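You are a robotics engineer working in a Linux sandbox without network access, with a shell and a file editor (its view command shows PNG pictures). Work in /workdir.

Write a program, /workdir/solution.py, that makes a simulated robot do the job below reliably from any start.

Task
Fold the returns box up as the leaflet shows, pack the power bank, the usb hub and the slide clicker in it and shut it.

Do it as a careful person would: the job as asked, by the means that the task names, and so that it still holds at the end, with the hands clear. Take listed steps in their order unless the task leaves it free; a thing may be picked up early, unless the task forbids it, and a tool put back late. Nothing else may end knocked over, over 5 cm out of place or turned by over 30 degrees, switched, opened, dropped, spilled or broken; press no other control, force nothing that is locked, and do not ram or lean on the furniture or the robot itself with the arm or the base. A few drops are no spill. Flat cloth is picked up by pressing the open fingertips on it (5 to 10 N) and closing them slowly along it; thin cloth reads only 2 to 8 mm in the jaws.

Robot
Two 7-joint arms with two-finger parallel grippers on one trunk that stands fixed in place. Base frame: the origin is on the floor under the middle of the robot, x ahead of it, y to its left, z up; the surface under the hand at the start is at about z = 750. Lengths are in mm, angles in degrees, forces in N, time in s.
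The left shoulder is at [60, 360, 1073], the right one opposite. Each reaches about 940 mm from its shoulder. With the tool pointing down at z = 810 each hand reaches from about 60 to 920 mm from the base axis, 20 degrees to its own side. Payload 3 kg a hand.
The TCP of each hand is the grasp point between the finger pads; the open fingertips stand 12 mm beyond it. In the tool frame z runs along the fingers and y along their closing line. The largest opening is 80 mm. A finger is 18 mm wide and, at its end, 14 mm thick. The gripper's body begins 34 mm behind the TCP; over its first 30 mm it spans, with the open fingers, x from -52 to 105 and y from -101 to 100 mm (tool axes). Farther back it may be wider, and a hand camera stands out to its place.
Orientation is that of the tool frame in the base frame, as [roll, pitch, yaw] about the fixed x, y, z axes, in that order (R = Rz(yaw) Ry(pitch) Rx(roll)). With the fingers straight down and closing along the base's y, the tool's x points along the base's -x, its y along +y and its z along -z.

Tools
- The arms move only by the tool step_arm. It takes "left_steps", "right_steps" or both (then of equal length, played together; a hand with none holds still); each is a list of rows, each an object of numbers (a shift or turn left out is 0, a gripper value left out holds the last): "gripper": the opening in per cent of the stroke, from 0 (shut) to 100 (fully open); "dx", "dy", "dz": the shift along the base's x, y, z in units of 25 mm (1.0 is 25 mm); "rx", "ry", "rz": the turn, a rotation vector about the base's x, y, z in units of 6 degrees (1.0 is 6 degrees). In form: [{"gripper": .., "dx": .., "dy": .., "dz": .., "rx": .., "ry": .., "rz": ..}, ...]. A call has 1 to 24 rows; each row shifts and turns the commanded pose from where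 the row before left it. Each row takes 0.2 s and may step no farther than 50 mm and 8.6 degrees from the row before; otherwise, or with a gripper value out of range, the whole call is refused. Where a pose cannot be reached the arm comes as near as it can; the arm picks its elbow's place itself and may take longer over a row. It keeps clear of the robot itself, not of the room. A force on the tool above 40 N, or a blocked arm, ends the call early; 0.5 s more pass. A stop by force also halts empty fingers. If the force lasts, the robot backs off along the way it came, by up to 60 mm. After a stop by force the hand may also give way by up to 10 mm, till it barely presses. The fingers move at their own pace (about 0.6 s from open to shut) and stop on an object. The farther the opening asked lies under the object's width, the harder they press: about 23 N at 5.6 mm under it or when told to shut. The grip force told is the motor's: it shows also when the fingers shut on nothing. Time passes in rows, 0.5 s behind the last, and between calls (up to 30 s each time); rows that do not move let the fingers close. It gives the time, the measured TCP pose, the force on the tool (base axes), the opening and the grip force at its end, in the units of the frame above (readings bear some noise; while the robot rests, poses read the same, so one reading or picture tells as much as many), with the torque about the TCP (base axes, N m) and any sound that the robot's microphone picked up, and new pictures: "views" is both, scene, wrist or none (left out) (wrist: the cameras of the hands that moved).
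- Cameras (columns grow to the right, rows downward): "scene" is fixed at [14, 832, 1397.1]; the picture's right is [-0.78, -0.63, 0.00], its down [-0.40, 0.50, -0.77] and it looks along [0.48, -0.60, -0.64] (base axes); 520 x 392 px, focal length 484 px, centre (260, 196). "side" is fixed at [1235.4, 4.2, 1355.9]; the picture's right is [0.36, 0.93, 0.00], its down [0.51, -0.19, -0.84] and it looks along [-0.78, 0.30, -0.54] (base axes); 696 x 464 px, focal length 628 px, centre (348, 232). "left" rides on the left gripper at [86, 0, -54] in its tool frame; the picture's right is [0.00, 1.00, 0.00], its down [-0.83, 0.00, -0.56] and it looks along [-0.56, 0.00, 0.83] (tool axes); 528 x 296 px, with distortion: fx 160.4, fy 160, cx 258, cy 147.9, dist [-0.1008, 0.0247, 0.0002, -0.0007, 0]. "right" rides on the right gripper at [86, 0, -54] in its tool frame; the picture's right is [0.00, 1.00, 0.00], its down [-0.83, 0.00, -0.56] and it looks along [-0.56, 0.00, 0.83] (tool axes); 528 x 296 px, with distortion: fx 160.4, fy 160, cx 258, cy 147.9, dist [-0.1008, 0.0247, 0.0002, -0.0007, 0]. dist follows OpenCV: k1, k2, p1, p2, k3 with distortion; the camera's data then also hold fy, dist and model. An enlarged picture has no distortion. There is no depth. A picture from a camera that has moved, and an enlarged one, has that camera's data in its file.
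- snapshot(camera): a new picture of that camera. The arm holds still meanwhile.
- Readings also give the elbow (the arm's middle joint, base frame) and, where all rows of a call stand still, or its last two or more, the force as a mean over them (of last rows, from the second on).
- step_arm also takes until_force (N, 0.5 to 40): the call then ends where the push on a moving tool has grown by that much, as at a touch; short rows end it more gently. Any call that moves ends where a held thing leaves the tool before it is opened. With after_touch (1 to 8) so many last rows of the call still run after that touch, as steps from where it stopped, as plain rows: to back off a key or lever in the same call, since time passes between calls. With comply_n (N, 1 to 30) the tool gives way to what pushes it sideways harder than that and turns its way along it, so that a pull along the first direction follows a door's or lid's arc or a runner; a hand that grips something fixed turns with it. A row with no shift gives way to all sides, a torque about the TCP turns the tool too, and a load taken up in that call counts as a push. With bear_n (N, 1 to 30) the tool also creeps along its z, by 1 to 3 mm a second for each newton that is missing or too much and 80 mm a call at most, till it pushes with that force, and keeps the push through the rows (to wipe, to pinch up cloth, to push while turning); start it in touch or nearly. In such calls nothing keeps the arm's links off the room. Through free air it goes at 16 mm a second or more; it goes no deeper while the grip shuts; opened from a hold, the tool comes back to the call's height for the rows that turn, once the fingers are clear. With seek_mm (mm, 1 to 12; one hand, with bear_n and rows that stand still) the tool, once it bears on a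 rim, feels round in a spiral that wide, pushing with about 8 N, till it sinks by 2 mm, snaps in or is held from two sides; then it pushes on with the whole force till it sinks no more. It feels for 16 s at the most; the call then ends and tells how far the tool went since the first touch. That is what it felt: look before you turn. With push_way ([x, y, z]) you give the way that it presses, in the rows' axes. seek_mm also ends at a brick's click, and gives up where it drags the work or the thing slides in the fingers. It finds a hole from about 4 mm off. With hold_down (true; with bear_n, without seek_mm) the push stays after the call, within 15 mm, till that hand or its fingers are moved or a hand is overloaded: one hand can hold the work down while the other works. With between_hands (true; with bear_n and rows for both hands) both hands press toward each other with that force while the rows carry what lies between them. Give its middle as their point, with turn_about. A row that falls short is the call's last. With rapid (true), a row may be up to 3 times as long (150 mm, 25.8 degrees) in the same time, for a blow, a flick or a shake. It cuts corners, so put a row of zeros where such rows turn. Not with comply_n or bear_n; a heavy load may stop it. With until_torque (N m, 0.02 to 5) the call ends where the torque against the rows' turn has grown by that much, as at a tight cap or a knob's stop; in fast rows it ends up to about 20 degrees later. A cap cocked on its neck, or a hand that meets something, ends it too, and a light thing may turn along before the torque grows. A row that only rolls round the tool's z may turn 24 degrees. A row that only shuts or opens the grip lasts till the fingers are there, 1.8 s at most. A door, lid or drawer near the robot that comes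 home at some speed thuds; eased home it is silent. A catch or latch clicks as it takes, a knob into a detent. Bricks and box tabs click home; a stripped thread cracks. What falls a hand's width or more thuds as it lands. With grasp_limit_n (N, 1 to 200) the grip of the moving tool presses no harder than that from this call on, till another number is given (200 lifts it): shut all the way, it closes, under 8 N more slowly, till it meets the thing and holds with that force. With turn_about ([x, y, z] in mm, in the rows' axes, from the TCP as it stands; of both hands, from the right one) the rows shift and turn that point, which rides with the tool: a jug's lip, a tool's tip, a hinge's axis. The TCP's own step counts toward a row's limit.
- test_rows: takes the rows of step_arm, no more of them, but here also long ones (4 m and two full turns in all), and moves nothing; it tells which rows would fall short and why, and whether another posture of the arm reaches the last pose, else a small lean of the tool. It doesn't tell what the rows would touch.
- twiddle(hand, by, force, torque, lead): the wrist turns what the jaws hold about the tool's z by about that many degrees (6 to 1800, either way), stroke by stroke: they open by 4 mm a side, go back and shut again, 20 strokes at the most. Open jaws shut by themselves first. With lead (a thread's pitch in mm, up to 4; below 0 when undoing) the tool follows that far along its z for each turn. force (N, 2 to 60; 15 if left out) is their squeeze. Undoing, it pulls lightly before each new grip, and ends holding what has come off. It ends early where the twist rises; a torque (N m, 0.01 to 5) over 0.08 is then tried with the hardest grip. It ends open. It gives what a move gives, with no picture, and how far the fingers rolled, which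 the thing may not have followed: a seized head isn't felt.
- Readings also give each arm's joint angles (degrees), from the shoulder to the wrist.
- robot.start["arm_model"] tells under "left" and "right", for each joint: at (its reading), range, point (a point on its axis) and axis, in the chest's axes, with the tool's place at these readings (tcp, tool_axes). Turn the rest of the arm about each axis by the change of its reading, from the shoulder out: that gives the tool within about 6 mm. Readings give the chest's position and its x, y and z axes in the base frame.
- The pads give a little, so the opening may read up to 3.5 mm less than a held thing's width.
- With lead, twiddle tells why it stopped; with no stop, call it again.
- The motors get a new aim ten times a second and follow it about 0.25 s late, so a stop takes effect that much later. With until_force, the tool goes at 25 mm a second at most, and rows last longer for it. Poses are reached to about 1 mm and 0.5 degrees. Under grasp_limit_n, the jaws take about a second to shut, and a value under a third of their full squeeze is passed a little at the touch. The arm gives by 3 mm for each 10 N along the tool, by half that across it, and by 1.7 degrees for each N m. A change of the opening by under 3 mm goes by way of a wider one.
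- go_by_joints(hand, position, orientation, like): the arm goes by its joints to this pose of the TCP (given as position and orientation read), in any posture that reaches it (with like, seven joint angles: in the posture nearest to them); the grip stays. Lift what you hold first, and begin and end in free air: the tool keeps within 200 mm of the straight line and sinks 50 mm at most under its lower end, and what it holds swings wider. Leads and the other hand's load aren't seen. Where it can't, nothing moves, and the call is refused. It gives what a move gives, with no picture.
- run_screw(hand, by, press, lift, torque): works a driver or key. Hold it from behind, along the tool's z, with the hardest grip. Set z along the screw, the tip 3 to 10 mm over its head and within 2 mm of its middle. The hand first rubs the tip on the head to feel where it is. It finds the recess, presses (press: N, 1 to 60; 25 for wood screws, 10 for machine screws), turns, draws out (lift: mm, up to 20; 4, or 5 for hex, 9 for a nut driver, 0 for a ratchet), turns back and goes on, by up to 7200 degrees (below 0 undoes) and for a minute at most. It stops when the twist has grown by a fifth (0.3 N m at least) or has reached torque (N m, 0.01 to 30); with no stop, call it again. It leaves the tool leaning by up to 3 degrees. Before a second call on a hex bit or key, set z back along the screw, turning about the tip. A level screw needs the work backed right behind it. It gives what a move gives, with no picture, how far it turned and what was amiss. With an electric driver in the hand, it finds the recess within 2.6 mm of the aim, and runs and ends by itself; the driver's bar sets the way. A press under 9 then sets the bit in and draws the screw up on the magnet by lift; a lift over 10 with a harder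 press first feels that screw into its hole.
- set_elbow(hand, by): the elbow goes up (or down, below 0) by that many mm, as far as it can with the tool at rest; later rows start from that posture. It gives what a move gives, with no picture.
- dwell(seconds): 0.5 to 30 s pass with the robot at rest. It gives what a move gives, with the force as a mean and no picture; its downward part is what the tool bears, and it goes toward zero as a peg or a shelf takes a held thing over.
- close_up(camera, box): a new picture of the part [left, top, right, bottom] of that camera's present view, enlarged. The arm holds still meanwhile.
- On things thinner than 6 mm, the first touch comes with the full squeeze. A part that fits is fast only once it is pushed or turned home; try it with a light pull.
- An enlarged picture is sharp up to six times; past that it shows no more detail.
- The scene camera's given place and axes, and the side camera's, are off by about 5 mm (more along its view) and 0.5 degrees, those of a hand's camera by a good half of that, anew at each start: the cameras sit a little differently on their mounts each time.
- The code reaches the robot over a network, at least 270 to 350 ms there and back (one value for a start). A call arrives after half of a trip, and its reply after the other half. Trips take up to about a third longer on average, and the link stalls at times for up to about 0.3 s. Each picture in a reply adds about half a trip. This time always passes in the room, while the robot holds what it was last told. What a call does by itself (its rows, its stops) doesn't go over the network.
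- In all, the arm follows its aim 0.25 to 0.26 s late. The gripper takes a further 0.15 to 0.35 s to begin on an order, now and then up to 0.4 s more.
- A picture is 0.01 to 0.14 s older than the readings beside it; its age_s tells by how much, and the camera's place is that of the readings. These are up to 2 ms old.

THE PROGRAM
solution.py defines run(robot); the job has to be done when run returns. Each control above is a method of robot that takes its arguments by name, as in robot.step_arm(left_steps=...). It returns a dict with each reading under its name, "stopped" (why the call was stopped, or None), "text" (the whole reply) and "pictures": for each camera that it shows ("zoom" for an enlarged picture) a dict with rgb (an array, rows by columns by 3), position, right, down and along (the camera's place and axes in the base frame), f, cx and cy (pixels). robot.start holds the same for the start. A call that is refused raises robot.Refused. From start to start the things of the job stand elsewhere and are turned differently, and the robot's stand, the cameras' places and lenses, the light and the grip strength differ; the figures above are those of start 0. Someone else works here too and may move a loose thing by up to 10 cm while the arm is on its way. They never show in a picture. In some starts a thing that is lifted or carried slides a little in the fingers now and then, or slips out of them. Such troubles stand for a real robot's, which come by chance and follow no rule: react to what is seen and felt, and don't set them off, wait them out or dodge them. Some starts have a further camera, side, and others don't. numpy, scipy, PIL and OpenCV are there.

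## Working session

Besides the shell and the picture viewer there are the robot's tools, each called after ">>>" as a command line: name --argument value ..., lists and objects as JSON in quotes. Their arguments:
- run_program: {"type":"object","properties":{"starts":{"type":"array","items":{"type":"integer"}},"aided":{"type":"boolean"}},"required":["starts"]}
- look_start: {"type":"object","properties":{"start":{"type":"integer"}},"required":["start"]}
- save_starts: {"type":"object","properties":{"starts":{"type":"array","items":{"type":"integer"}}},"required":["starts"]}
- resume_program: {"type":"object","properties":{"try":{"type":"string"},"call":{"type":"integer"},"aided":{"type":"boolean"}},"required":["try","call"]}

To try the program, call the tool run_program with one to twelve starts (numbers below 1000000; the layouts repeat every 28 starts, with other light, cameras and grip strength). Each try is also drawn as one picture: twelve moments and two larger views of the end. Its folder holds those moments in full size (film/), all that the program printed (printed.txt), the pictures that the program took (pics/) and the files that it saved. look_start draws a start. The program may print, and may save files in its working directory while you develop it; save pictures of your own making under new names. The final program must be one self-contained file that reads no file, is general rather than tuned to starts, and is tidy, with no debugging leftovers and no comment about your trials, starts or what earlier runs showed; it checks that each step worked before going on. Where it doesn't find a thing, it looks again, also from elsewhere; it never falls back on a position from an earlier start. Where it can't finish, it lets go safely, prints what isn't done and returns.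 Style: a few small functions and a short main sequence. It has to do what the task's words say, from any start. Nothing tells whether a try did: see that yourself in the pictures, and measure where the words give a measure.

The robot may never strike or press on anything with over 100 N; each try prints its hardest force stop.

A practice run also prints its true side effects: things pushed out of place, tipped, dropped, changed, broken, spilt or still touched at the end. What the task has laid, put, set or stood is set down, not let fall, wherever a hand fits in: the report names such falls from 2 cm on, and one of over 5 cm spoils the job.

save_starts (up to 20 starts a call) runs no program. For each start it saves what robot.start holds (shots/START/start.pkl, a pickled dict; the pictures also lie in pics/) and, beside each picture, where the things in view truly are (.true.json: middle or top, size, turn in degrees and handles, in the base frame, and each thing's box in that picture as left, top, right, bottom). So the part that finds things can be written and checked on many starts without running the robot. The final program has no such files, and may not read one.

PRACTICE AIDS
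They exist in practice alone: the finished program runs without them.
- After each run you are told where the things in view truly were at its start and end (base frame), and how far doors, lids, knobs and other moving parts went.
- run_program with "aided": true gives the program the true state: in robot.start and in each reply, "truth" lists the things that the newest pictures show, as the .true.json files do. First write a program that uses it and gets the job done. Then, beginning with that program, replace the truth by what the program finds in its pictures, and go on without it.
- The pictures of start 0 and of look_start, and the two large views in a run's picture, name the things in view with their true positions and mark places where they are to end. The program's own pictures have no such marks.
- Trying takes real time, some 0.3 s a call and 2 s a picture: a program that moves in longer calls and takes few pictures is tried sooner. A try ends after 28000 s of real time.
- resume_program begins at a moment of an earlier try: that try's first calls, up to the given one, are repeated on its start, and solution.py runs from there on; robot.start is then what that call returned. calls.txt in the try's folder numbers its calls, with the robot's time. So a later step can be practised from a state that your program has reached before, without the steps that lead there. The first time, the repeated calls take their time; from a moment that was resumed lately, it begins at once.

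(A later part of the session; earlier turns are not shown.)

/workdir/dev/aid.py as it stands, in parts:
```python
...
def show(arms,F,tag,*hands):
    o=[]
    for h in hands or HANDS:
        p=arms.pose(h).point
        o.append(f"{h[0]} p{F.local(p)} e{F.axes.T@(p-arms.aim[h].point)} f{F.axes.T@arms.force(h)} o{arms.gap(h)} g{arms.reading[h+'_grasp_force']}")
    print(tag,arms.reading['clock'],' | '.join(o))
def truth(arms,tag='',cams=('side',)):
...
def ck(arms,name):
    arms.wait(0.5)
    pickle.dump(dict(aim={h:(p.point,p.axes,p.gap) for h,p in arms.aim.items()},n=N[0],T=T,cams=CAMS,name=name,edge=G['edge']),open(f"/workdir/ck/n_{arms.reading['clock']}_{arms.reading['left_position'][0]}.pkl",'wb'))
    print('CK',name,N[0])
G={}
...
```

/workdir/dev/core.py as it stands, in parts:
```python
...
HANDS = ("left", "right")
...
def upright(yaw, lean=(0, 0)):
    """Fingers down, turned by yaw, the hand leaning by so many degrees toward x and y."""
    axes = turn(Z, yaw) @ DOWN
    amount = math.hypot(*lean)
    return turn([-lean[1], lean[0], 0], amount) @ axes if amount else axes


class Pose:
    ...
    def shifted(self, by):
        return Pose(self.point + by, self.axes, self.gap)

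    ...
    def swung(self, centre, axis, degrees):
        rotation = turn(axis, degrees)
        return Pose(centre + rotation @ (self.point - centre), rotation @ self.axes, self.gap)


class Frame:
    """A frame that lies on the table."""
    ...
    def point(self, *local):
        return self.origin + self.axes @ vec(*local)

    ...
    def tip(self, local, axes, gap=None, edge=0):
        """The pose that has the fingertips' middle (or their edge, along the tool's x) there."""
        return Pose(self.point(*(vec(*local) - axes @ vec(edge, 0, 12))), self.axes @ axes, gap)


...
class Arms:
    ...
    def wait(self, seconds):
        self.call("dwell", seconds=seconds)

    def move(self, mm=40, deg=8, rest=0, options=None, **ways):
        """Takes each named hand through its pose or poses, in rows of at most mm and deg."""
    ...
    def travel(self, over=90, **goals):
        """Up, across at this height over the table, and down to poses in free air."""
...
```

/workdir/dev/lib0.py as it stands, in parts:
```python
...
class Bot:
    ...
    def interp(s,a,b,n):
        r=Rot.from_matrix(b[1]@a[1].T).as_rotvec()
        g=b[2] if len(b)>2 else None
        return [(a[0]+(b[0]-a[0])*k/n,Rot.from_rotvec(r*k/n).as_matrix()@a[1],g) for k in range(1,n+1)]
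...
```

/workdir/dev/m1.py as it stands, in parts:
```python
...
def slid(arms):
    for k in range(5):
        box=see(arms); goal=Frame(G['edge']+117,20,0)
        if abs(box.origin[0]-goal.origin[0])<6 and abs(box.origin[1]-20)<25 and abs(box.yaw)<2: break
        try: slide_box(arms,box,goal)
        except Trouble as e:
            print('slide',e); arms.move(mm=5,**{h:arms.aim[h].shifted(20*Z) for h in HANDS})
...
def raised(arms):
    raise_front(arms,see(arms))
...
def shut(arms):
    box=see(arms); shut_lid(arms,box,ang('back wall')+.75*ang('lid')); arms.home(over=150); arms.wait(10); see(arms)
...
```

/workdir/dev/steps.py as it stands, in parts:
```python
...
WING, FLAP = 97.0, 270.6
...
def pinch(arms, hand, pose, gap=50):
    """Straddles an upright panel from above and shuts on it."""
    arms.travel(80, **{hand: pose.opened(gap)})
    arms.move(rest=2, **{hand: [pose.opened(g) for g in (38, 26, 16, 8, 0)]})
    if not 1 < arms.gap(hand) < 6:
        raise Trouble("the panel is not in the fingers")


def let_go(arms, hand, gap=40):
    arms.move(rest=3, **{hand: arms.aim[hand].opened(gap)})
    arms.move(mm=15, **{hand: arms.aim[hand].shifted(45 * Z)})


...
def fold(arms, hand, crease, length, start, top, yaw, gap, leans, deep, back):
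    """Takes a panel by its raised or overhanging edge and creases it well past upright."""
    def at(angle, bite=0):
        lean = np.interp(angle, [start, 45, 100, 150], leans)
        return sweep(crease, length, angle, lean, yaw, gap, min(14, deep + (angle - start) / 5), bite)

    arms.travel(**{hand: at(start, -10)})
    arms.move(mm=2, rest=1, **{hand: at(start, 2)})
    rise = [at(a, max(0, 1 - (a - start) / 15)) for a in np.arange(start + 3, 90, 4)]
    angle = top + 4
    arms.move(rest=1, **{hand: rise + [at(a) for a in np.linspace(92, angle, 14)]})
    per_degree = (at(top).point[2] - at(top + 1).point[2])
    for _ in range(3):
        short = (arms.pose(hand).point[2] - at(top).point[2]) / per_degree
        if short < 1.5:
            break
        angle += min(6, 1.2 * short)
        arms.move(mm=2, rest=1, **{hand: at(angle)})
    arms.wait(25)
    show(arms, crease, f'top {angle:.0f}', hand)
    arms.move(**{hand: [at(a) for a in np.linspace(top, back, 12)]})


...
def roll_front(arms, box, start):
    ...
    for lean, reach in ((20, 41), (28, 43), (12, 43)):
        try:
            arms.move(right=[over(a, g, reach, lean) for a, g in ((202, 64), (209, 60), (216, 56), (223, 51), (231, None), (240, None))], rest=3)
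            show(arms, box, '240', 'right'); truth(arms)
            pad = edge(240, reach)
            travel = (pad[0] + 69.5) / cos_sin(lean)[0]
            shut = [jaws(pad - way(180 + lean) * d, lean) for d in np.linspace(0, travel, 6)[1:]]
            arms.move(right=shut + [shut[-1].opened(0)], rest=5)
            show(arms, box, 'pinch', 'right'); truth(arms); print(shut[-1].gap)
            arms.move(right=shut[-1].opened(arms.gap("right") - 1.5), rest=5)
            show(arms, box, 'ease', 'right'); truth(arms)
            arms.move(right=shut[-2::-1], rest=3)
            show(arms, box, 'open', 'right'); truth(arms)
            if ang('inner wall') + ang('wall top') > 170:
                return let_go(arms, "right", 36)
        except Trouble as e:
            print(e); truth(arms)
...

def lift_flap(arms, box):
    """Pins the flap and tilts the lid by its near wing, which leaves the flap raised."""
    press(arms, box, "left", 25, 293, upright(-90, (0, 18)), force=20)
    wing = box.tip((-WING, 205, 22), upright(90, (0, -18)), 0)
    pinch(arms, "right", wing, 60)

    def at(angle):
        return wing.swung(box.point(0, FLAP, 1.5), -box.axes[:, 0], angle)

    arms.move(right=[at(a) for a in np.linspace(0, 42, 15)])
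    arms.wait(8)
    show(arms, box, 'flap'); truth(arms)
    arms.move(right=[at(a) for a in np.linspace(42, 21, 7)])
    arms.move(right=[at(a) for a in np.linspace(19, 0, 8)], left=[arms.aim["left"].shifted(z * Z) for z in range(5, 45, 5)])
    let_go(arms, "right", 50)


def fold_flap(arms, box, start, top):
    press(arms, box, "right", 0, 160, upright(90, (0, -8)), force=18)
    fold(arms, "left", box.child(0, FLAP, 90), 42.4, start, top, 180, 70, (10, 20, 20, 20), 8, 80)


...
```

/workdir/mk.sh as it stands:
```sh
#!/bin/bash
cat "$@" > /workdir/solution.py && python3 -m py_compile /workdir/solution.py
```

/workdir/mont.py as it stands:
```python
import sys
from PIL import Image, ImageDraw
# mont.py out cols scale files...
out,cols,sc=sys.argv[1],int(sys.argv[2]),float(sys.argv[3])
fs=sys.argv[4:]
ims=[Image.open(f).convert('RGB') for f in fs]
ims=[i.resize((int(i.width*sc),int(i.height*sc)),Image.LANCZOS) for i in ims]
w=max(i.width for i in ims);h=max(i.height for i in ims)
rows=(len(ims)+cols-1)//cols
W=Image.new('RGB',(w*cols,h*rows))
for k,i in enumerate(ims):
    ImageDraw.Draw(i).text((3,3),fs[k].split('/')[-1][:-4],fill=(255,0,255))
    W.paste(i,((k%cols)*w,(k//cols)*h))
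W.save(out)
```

```bash
cd /workdir; python3 - <<'EOF'
s=open('dev/steps.py').read()
a=s.index("def lift_flap"); b=s.index("def fold_flap")
s=s[:a]+'''def lift_flap(arms, box, top=50):
    """Tilts the lid by its near wing with the flap's edge on the table, which leaves the flap raised."""
    wing = box.tip((-WING, 236, 19), upright(90, (0, -18)), 0)
    pinch(arms, "right", wing, 60)

    def at(angle):
        return wing.swung(box.point(0, FLAP, 1.5), -box.axes[:, 0], angle).shifted(box.axes[:, 1] * angle / 5)

    arms.move(right=[at(a) for a in np.linspace(0, top, 18)])
    arms.wait(8)
    show(arms, box, 'flap', 'right'); truth(arms); print(arms.reading['right_wrist_torque'])
    arms.move(right=[at(a) for a in np.linspace(top, 0, 15)])
    let_go(arms, "right", 50)


'''+s[b:]
s=s.replace("    arms.travel(**{hand: at(start, -10)})","    arms.travel(62, **{hand: at(start, -10)})").replace("; print(shut[-1].gap)","")
open('dev/steps.py','w').write(s)
s=open('dev/m1.py').read()
s=s.replace("goal=Frame(G['edge']+117,20,0)","goal=Frame(G['edge']+117,np.interp(G['edge'],[300,480],[20,55]),0)").replace("abs(box.origin[1]-20)<25","abs(box.origin[1]-goal.origin[1])<20")
open('dev/m1.py','w').write(s)
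s=open('dev/aid.py').read()
s=s.replace("print('CK',name,N[0])","print('CK',name,N[0],[[round(arms.reading[h+'_joint angles'][k]) for k in(2,4)] for h in HANDS])")
open('dev/aid.py','w').write(s)
EOF
./mk.sh dev/core.py dev/steps.py dev/aid.py dev/m1.py
```

```text
(no output)
```

>>> run_program --starts '[11,7]' --aided true

```text
start 11: the program ran to its end; ended at 714 s after 234 calls; force stops 0; side effects: none; picture: runs/047_start11/film.png
truly, at the start (base frame, mm): returns box middle [575.0, 242.0, 751.0], turned 15.0 degrees; power bank middle [444.0, -135.0, 760.0], turned 85.0 degrees; returns box inside top [575.0, 244.0, 753.0], turned 15.0 degrees; usb hub middle [739.0, -1.0, 759.0], turned -53.0 degrees; slide clicker middle [638.0, -137.0, 760.0], turned 76.0 degrees; returns box left side middle [453.0, 209.0, 751.0], turned to 0.0 degrees (shut 90.0, open 0.0); returns box left back ear middle [426.0, 307.0, 751.0], turned to 0.0 degrees (shut 90.0, open 0.0); returns box back wall middle [548.0, 341.0, 751.0], turned to -0.0 degrees (shut 90.0, open 0.0); returns box left front ear middle [480.0, 110.0, 751.0], turned to -0.0 degrees (shut 90.0, open 0.0); returns box front wall middle [602.0, 144.0, 751.0], turned to -0.0 degrees (shut 90.0, open 0.0); returns box left lid wing middle [409.0, 407.0, 751.0], turned to 0.0 degrees (shut 90.0, open 0.0); returns box wall top middle [610.0, 116.0, 751.0], turned to -0.0 degrees (shut 90.0, open 0.0); returns box lid middle [522.0, 434.0, 751.0], turned to 0.0 degrees (shut 90.0, open 0.0); returns box inner wall middle [617.0, 88.0, 751.0], turned to -0.0 degrees (shut 90.0, open 0.0); returns box right side middle [698.0, 276.0, 751.0], turned to 0.0 degrees (shut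 90.0, open 0.0); returns box right back ear middle [671.0, 374.0, 751.0], turned to 0.0 degrees (shut 90.0, open 0.0)
truly, at the end (base frame, mm): returns box middle [521.0, 35.0, 751.0], turned 2.0 degrees; power bank middle [427.0, -330.0, 760.0], turned -180.0 degrees; returns box inside top [521.0, 37.0, 753.0], turned 2.0 degrees; usb hub middle [608.0, -330.0, 759.0], turned -91.0 degrees; slide clicker middle [518.0, -331.0, 760.0], turned -180.0 degrees; returns box left lid wing middle [398.0, 234.0, 752.0], turned to 0.2 degrees (shut 90.0, open 0.0); returns box lid middle [514.0, 234.0, 751.0], turned to -0.0 degrees (shut 90.0, open 0.0); returns box lid flap middle [511.0, 327.0, 752.0], turned to 0.5 degrees (shut 90.0, open 0.0); returns box left back ear middle [445.0, 106.0, 777.0], turned to 90.3 degrees (shut 90.0, open 0.0); returns box back wall middle [517.0, 137.0, 751.0], turned to 0.0 degrees (shut 90.0, open 0.0); returns box right lid wing middle [606.0, 240.0, 770.0], turned to 103.7 degrees (shut 90.0, open 0.0); returns box right back ear middle [591.0, 111.0, 777.0], turned to 89.3 degrees (shut 90.0, open 0.0); returns box left side middle [419.0, 32.0, 777.0], turned to 90.0 degrees (shut 90.0, open 0.0); returns box right side middle [622.0, 38.0, 777.0], turned to 89.9 degrees (shut 90.0, open 0.0); returns box left front ear middle [451.0, -41.0, 777.0], turned to 89.6 degrees (shut 90.0, open 0.0); returns box inner wall middle [523.0, -35.0, 779.0], turned to 100.7 degrees (shut 90.0, open 0.0)
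truly, parts that move: returns box left side turns from 90 (shut) to 0 (open) degrees: 0 at the start, 0 to 154.3 on the way, 90 at the end; returns box left back ear turns from 90 (shut) to 0 (open) degrees: 0 at the start, -57.4 to 151.5 on the way, 90.3 at the end; returns box back wall turns from 90 (shut) to 0 (open) degrees: -0 at the start, -0.5 to 8.2 on the way, 0 at the end; returns box left front ear turns from 90 (shut) to 0 (open) degrees: -0 at the start, -56.7 to 151.1 on the way, 89.6 at the end; returns box front wall turns from 90 (shut) to 0 (open) degrees: -0 at the start, -0.5 to 90.5 on the way, 89.6 at the end; returns box left lid wing turns from 90 (shut) to 0 (open) degrees: 0 at the start, 0 to 0.2 on the way, 0.2 at the end; returns box wall top turns from 90 (shut) to 0 (open) degrees: -0 at the start, -0.2 to 98.1 on the way, 78.3 at the end; returns box lid turns from 90 (shut) to 0 (open) degrees: 0 at the start, -0.1 to 1.1 on the way, -0 at the end
     [575, 242, 751] 15.0 0
CK parked 35 [[-23, -13], [9, -8]]
     [575, 242, 751] 15.0 0
     [499, 51, 752] 3.0 0
     [485, 34, 752] 0.0 0
CK slid 57 [[-11, 15], [11, -16]]
     [485, 34, 752] 0.0 0
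CK paged 72 [[1, 3], [-41, -27]]
    Nside=1 Fwing=16 Fside=17 [494, 32, 752] 0.0 0
top 161 224.7 r p[-23.2   0.4  28.9] e[0.7 0.4 3.5] f[ 5.  -0.8  6.6] o70.0 g0.0
    Nbear=-32 Nfear=-31 Nside=92 [496, 32, 751] 0.0 0
top 170 292.6 l p[-21.5  -0.5  30.7] e[ 4.2 -0.5 11.2] f[ 8.6  1.6 22.3] o69.6 g0.1
CK sides 109 [[115, -53], [-32, -21]]
    Ffear=-23 [494, 31, 751] 0.0 0
    Nfear=90 Ffear=90 [494, 31, 752] 0.0 0
CK ears 158 [[119, -46], [-22, -14]]
    Nbear=90 [494, 31, 752] 0.0 0
CK raised 173 [[57, -45], [-8, 44]]
    fwall=36 inner wall=1 Fbear=89 Fside=90 wall top=1 [492, 33, 752] 0.0 0
240 552.7 r p[ -0.5 -61.2  38.2] e[-0.5  2.2  3.7] f[0.2 1.3 4.1] o40.0 g0.1
    fwall=90 inner wall=47 Nside=90 wall top=98 [493, 33, 751] 0.0 0
pinch 556.9 r p[ -0.9 -72.3  40.8] e[-0.9  1.5  2.6] f[-0.3  0.   4.1] o14.9 g26.0
    inner wall=110 wall top=70 [493, 33, 751] 0.0 0
ease 560.4 r p[ -0.6 -71.9  41.7] e[-0.6  1.9  3.5] f[ 0.4 -0.2 -0.1] o14.8 g5.7
    inner wall=106 wall top=74 [493, 33, 752] 0.0 1
open 563.2 r p[  0.  -65.1  36.6] e[0.  0.4 1.4] f[ 1.2 -0.1 -0.6] o35.8 g0.0
    fwall=90 inner wall=102 Nfear=90 wall top=78 [493, 33, 752] 0.0 0
CK rolled 193 [[46, -56], [-30, 0]]
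     [492, 33, 752] 0.0 0
top 172 630.4 l p[-16.4   0.3  18.8] e[0.5 0.3 3.4] f[ 1.2  1.4 12. ] o30.3 g0.0
    Fwing=104 [492, 34, 752] 0.0 0
top 170 691.6 r p[-18.5  -0.1  19.9] e[-1.  -0.1  2.5] f[-0.1 -0.5  0.4] o19.7 g0.1
CK wings 227 [[121, -43], [-46, -32]]
     [521, 35, 751] 2.0 0
TROUBLE in flap the panel is not in the fingers
     [521, 35, 751] 2.0 0
at 712.4 l p[-85.7 448.4 250. ] e[-0.3  0.1  0. ] f[-0.4  0.1 -0.2] o40.4 g0.0 | r p[-96.3 232.2  30.5] e[ 0.7 -0.1  0.1] f[-0.2  0.3 -0.3] o0.1 g21.4
[[-138.2, 45.0, 120.7, 151.7, -42.7, 63.3, -45.2], [-39.2, 542.2, 1323.2], [69.0, 49.1, -9.7, 94.0, 37.9, 26.3, -61.1], [178.1, -93.4, 1219.8]]

start 7: the program ran to its end; ended at 263 s after 103 calls; force stops 1, the hardest at 40 N; side effects: returns box is still touched; picture: runs/047_start7/film.png
truly, at the start (base frame, mm): returns box middle [705.0, 333.0, 751.0], turned -4.0 degrees; power bank middle [700.0, 49.0, 760.0], turned 137.0 degrees; returns box inside top [705.0, 335.0, 753.0], turned -4.0 degrees; usb hub middle [683.0, -108.0, 759.0], turned 33.0 degrees; slide clicker middle [798.0, -98.0, 760.0], turned 151.0 degrees; returns box left back ear middle [586.0, 444.0, 751.0], turned to 0.0 degrees (shut 90.0, open 0.0); returns box left side middle [578.0, 343.0, 751.0], turned to 0.0 degrees (shut 90.0, open 0.0); returns box left lid wing middle [604.0, 544.0, 751.0], turned to 0.0 degrees (shut 90.0, open 0.0); returns box back wall middle [713.0, 435.0, 751.0], turned to -0.0 degrees (shut 90.0, open 0.0); returns box left front ear middle [570.0, 241.0, 751.0], turned to -0.0 degrees (shut 90.0, open 0.0); returns box lid middle [720.0, 532.0, 751.0], turned to 0.0 degrees (shut 90.0, open 0.0); returns box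 front wall middle [697.0, 231.0, 751.0], turned to -0.0 degrees (shut 90.0, open 0.0); returns box lid flap middle [727.0, 624.0, 751.0], turned to 0.0 degrees (shut 90.0, open 0.0); returns box wall top middle [695.0, 202.0, 751.0], turned to -0.0 degrees (shut 90.0, open 0.0); returns box inner wall middle [692.0, 174.0, 751.0], turned to -0.0 degrees (shut 90.0, open 0.0); returns box right back ear middle [839.0, 425.0, 751.0], turned to 0.0 degrees (shut 90.0, open 0.0)
truly, at the end (base frame, mm): returns box middle [615.0, 61.0, 751.0], turned 0.0 degrees; power bank middle [631.0, -328.0, 760.0], turned 180.0 degrees; returns box inside top [615.0, 62.0, 753.0], turned 0.0 degrees; usb hub middle [540.0, -331.0, 759.0], turned 90.0 degrees; slide clicker middle [720.0, -330.0, 760.0], turned -180.0 degrees; returns box left side middle [515.0, 60.0, 777.0], turned to 92.9 degrees (shut 90.0, open 0.0); returns box right side middle [741.0, 62.0, 759.0], turned to 16.8 degrees (shut 90.0, open 0.0); returns box left back ear middle [498.0, 157.0, 778.0], turned to -34.0 degrees (shut 90.0, open 0.0); returns box back wall middle [614.0, 163.0, 751.0], turned to 0.0 degrees (shut 90.0, open 0.0); returns box right back ear middle [740.0, 163.0, 759.0], turned to 0.1 degrees (shut 90.0, open 0.0); returns box left front ear middle [500.0, -38.0, 778.0], turned to -32.9 degrees (shut 90.0, open 0.0); returns box front wall middle [616.0, -42.0, 752.0], turned to 0.1 degrees (shut 90.0, open 0.0); returns box right front ear middle [742.0, -41.0, 759.0], turned to -0.0 degrees (shut 90.0, open 0.0); returns box wall top middle [616.0, -70.0, 752.0], turned to -0.1 degrees (shut 90.0, open 0.0); returns box inner wall middle [616.0, -99.0, 752.0], turned to 0.0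 degrees (shut 90.0, open 0.0); returns box lid middle [613.0, 260.0, 752.0], turned to -0.0 degrees (shut 90.0, open 0.0)
truly, parts that move: returns box left back ear turns from 90 (shut) to 0 (open) degrees: 0 at the start, -61 to 0 on the way, -34 at the end; returns box left side turns from 90 (shut) to 0 (open) degrees: 0 at the start, 0 to 155.4 on the way, 92.9 at the end; returns box left lid wing turns from 90 (shut) to 0 (open) degrees: 0 at the start, 0 to 0.2 on the way, 0.2 at the end; returns box back wall turns from 90 (shut) to 0 (open) degrees: -0 at the start, -0.8 to 1.1 on the way, 0 at the end; returns box left front ear turns from 90 (shut) to 0 (open) degrees: -0 at the start, -59.1 to -0 on the way, -32.9 at the end; returns box lid turns from 90 (shut) to 0 (open) degrees: 0 at the start, -0.1 to 1.6 on the way, -0 at the end; returns box front wall turns from 90 (shut) to 0 (open) degrees: -0 at the start, -0.1 to 0.1 on the way, 0.1 at the end; returns box lid flap turns from 90 (shut) to 0 (open) degrees: 0 at the start, 0 to 0.1 on the way, 0.1 at the end
     [705, 333, 751] -4.0 0
CK parked 35 [[-12, -6], [26, -26]]
     [705, 333, 751] -4.0 0
slide stopped in row 8 (right hand): the force on the tool passed its limit at 40 N (the readings are from after the stop); the commanded pose is now the measured one
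     [624, 114, 752] -2.0 0
     [602, 61, 752] 0.0 0
CK slid 59 [[-5, 6], [27, -34]]
     [602, 61, 752] 0.0 0
CK paged 74 [[11, -8], [-7, -71]]
    Fwing=15 Fside=17 [613, 60, 752] 0.0 0
top 165 235.4 r p[-25.1  -2.6  28.8] e[-0.3 -2.6  6.1] f[3.8 1.  7.8] o69.9 g0.0
    Nbear=-34 Nfear=-33 Nside=93 [615, 60, 751] 0.0 0
TROUBLE in sides left hand out of reach, approached as far as the arm can: row 17 (row 17: the arm is stretched; short by 10.0 mm and 1.0 degrees)
     [615, 61, 751] 0.0 0
at 262.1 l p[164.1  16.1  75.8] e[0. 0. 0.] f[-0.5  0.8  0.7] o69.7 g0.1 | r p[-53.2   9.4  21.1] e[0. 0. 0.] f[-4.6 -2.3 19.8] o39.4 g0.1
[[21.0, 78.1, -1.4, 26.0, 4.8, 84.9, 19.0], [366.6, 244.6, 1058.4], [17.3, 46.0, 22.2, 106.4, -11.0, 22.1, 41.8], [318.7, -247.1, 1236.6]]
```

```bash
cd /workdir; ls runs/047_start11/film runs/047_start11/pics | tail -32 | tr '\n' ' '; sed -n 208,230p runs/047_start11/calls.txt | tr '\n' ';'; f=$(ls runs/047_start11/film/*.png | tail -3); python3 mont.py v/m.png 3 0.8 $f
```

```text
194_side.json 194_side.png 195_scene.json 195_scene.png 210_side.json 210_side.png 211_scene.json 211_scene.png 220_side.json 220_side.png 222_side.json 222_side.png 225_side.json 225_side.png 227_side.json 227_side.png 233_side.json 233_side.png 234_scene.json 234_scene.png 252_side.json 252_side.png 253_scene.json 253_scene.png 268_side.json 268_side.png 269_scene.json 269_scene.png 273_side.json 273_side.png 274_scene.json 274_scene.png 208 604.5 s step_arm;209 630.4 s dwell;210 633.6 s step_arm;211 638.7 s step_arm;212 639.7 s step_arm;213 640.1 s snapshot;214 640.6 s snapshot;215 644.1 s step_arm;216 645.1 s step_arm;217 648.0 s step_arm;218 653.3 s step_arm;219 654.4 s step_arm;220 656.6 s step_arm;221 662.3 s step_arm;222 665.8 s step_arm;223 691.6 s dwell;224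 694.9 s step_arm;225 699.9 s step_arm;226 701.0 s step_arm;227 702.3 s dwell;228 702.6 s snapshot;229 703.2 s snapshot;230 708.7 s step_arm;
```

View /workdir/v/m.png

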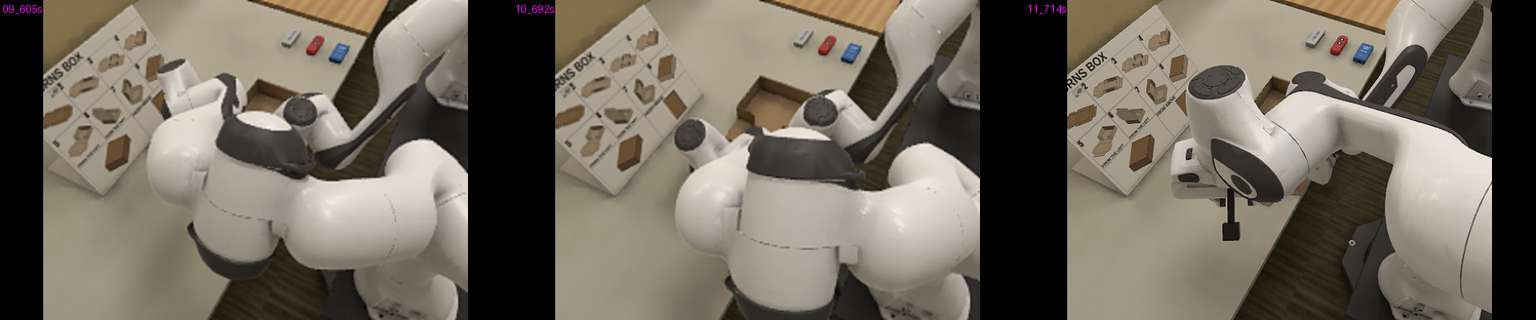

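```bash
cd /workdir && ls && ls dev runs | head -120 && cat dev/core.py
```

```text
__pycache__
ck
dev
geo.py
mk.sh
mont.py
pics
pr.sh
runs
shots
solution.py
start0
summ.py
v
dev:
aid.py
air.py
core.py
dry.py
e1.py
e10.py
e11.py
e12.py
e13.py
e14.py
e15.py
e16.py
e17.py
e2.py
e3.py
e4.py
e5.py
e6.py
e7.py
e8.py
e9.py
edge.py
lay.py
lay2.py
lib0.py
m1.py
orc.py
pl.py
rect.py
st.py
st2.py
steps.py
top.py

runs:
003_start5
004_start8
005_start14
006_start3
007_start3
008_start3
009_start3
010_start3
011_start3
012_start3
013_start3
014_start3
015_start3
016_start9
017_start9
018_start9
019_start11
020_start11
021_start3
022_start11
022_start3
023_start11
024_start11
025_start11
026_start11
027_start14
028_start11
029_start11
030_start11
031_start11
032_start11
033_start11
034_start11
035_start11
036_start11
037_start11
038_start11
039_start11
040_start11
041_start11
042_start11
042_start7
042_start9
043_start11
043_start7
043_start9
044_start11
045_start11
046_start7
046_start9
047_start11
047_start7
import math

import cv2
import numpy as np
from scipy.spatial.transform import Rotation

TABLE = 750.0
X, Y, Z = np.eye(3)
DOWN = np.diag([-1.0, 1.0, -1.0])
HANDS = ("left", "right")


class Trouble(Exception):
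    """A step did not go as planned."""


# ---------------------------------------------------------------- geometry

def vec(*values):
    return np.array(values, float)


def cos_sin(degrees):
    return math.cos(math.radians(degrees)), math.sin(math.radians(degrees))


def turn(axis, degrees):
    axis = np.asarray(axis, float)
    return Rotation.from_rotvec(axis / np.linalg.norm(axis) * math.radians(degrees)).as_matrix()


def upright(yaw, lean=(0, 0)):
    """Fingers down, turned by yaw, the hand leaning by so many degrees toward x and y."""
    axes = turn(Z, yaw) @ DOWN
    amount = math.hypot(*lean)
    return turn([-lean[1], lean[0], 0], amount) @ axes if amount else axes


class Pose:
    """Place and axes of a hand's TCP, with the opening in mm (None keeps it)."""

    def __init__(self, point, axes, gap=None):
        self.point, self.axes, self.gap = np.asarray(point, float), axes, gap

    def shifted(self, by):
        return Pose(self.point + by, self.axes, self.gap)

    def opened(self, gap):
        return Pose(self.point, self.axes, gap)

    def swung(self, centre, axis, degrees):
        rotation = turn(axis, degrees)
        return Pose(centre + rotation @ (self.point - centre), rotation @ self.axes, self.gap)


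class Frame:
    """A frame that lies on the table."""

    def __init__(self, x, y, yaw):
        self.origin, self.yaw, self.axes = vec(x, y, TABLE), yaw, turn(Z, yaw)

    def point(self, *local):
        return self.origin + self.axes @ vec(*local)

    def local(self, point):
        return (point - self.origin) @ self.axes

    def child(self, x, y, yaw=0):
        return Frame(*self.point(x, y, 0)[:2], self.yaw + yaw)

    def tip(self, local, axes, gap=None, edge=0):
        """The pose that has the fingertips' middle (or their edge, along the tool's x) there."""
        return Pose(self.point(*(vec(*local) - axes @ vec(edge, 0, 12))), self.axes @ axes, gap)


# ---------------------------------------------------------------- arms

class Arms:
    """Moves the hands through poses and keeps the newest readings."""

    HOME = {"left": Pose((420, 480, 1000), upright(-60)), "right": Pose((420, -380, 1000), upright(60))}

    def __init__(self, robot):
        self.robot, self.reading = robot, robot.start
        self.aim, self.heard = {}, ""
        self.sync(*HANDS)

    def call(self, control, **arguments):
        reply = getattr(self.robot, control)(**arguments)
        if "left_position" in reply:
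            self.reading = reply
        return reply

    def pose(self, hand):
        axes = Rotation.from_euler("xyz", self.reading[hand + "_orientation"], degrees=True)
        return Pose(self.reading[hand + "_position"], axes.as_matrix())

    def force(self, hand):
        return vec(*self.reading[hand + "_wrist_force"])

    def gap(self, hand):
        return self.reading[hand + "_opening"]

    def sync(self, *hands):
        self.aim.update({hand: self.pose(hand) for hand in hands})

    def wait(self, seconds):
        self.call("dwell", seconds=seconds)

    def move(self, mm=40, deg=8, rest=0, options=None, **ways):
        """Takes each named hand through its pose or poses, in rows of at most mm and deg."""
        ways = {hand: way if isinstance(way, list) else [way] for hand, way in ways.items()}
        rows = {hand: [] for hand in ways}
        for k in range(max(map(len, ways.values()))):
            legs = {}
            for hand, way in ways.items():
                start, goal = self.aim[hand], way[min(k, len(way) - 1)]
                spin = Rotation.from_matrix(goal.axes @ start.axes.T).as_rotvec(degrees=True)
                legs[hand] = (goal.point - start.point, spin, goal.gap)
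                self.aim[hand] = goal
            count = max(1, *(math.ceil(max(np.linalg.norm(shift) / mm, np.linalg.norm(spin) / deg))
                             for shift, spin, _ in legs.values()))
            for hand, (shift, spin, gap) in legs.items():
                row = dict(zip(("dx", "dy", "dz", "rx", "ry", "rz"),
                               (np.r_[shift / 25, spin / 6] / count).tolist()))
                if gap is not None:
                    row["gripper"] = float(np.clip(gap / 0.8, 0, 100))
                rows[hand] += [row] * count
        rows = {hand: steps + [{"dx": 0.0}] * rest for hand, steps in rows.items()}
        for first in range(0, max(map(len, rows.values())), 24):
            steps = {hand + "_steps": steps[first:first + 24] for hand, steps in rows.items()}
            reply = self.call("step_arm", **steps, **(options or {}))
            if "as much as was asked" in (reply["stopped"] or ""):
                self.sync(*ways)
                return True
            if reply["stopped"] or "out of reach" in reply["text"]:
                self.sync(*HANDS)
                raise Trouble(reply["stopped"] or [l for l in reply["text"].split("\n") if "out of reach" in l][0])

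    def wrist_yaw(self, hand, axes):
        """The yaw of these axes, within the range that this hand's wrist turns through."""
        lowest = -265 if hand == "left" else -95
        yaw = math.degrees(math.atan2(axes[1, 0] + axes[0, 1], axes[0, 0] - axes[1, 1])) + 180
        return (yaw - lowest) % 360 + lowest

    def travel(self, over=90, **goals):
        """Up, across at this height over the table, and down to poses in free air."""
        ways = {}
        for hand, goal in goals.items():
            start, height = self.aim[hand], TABLE + over + 12
            up, across = (np.r_[end.point[:2], max(end.point[2], height)] for end in (start, goal))
            yaw = (self.wrist_yaw(hand, start.axes) + self.wrist_yaw(hand, goal.axes)) / 2
            ways[hand] = [Pose(up, start.axes), Pose((up + across) / 2, upright(yaw), goal.gap),
                          Pose(across, goal.axes, goal.gap), goal]
        self.move(rest=1, **ways)
        self.sync(*goals)
        self.move(**goals)

    def home(self, *hands, over=90):
        self.travel(over, **{hand: self.HOME[hand] for hand in hands or HANDS})
```

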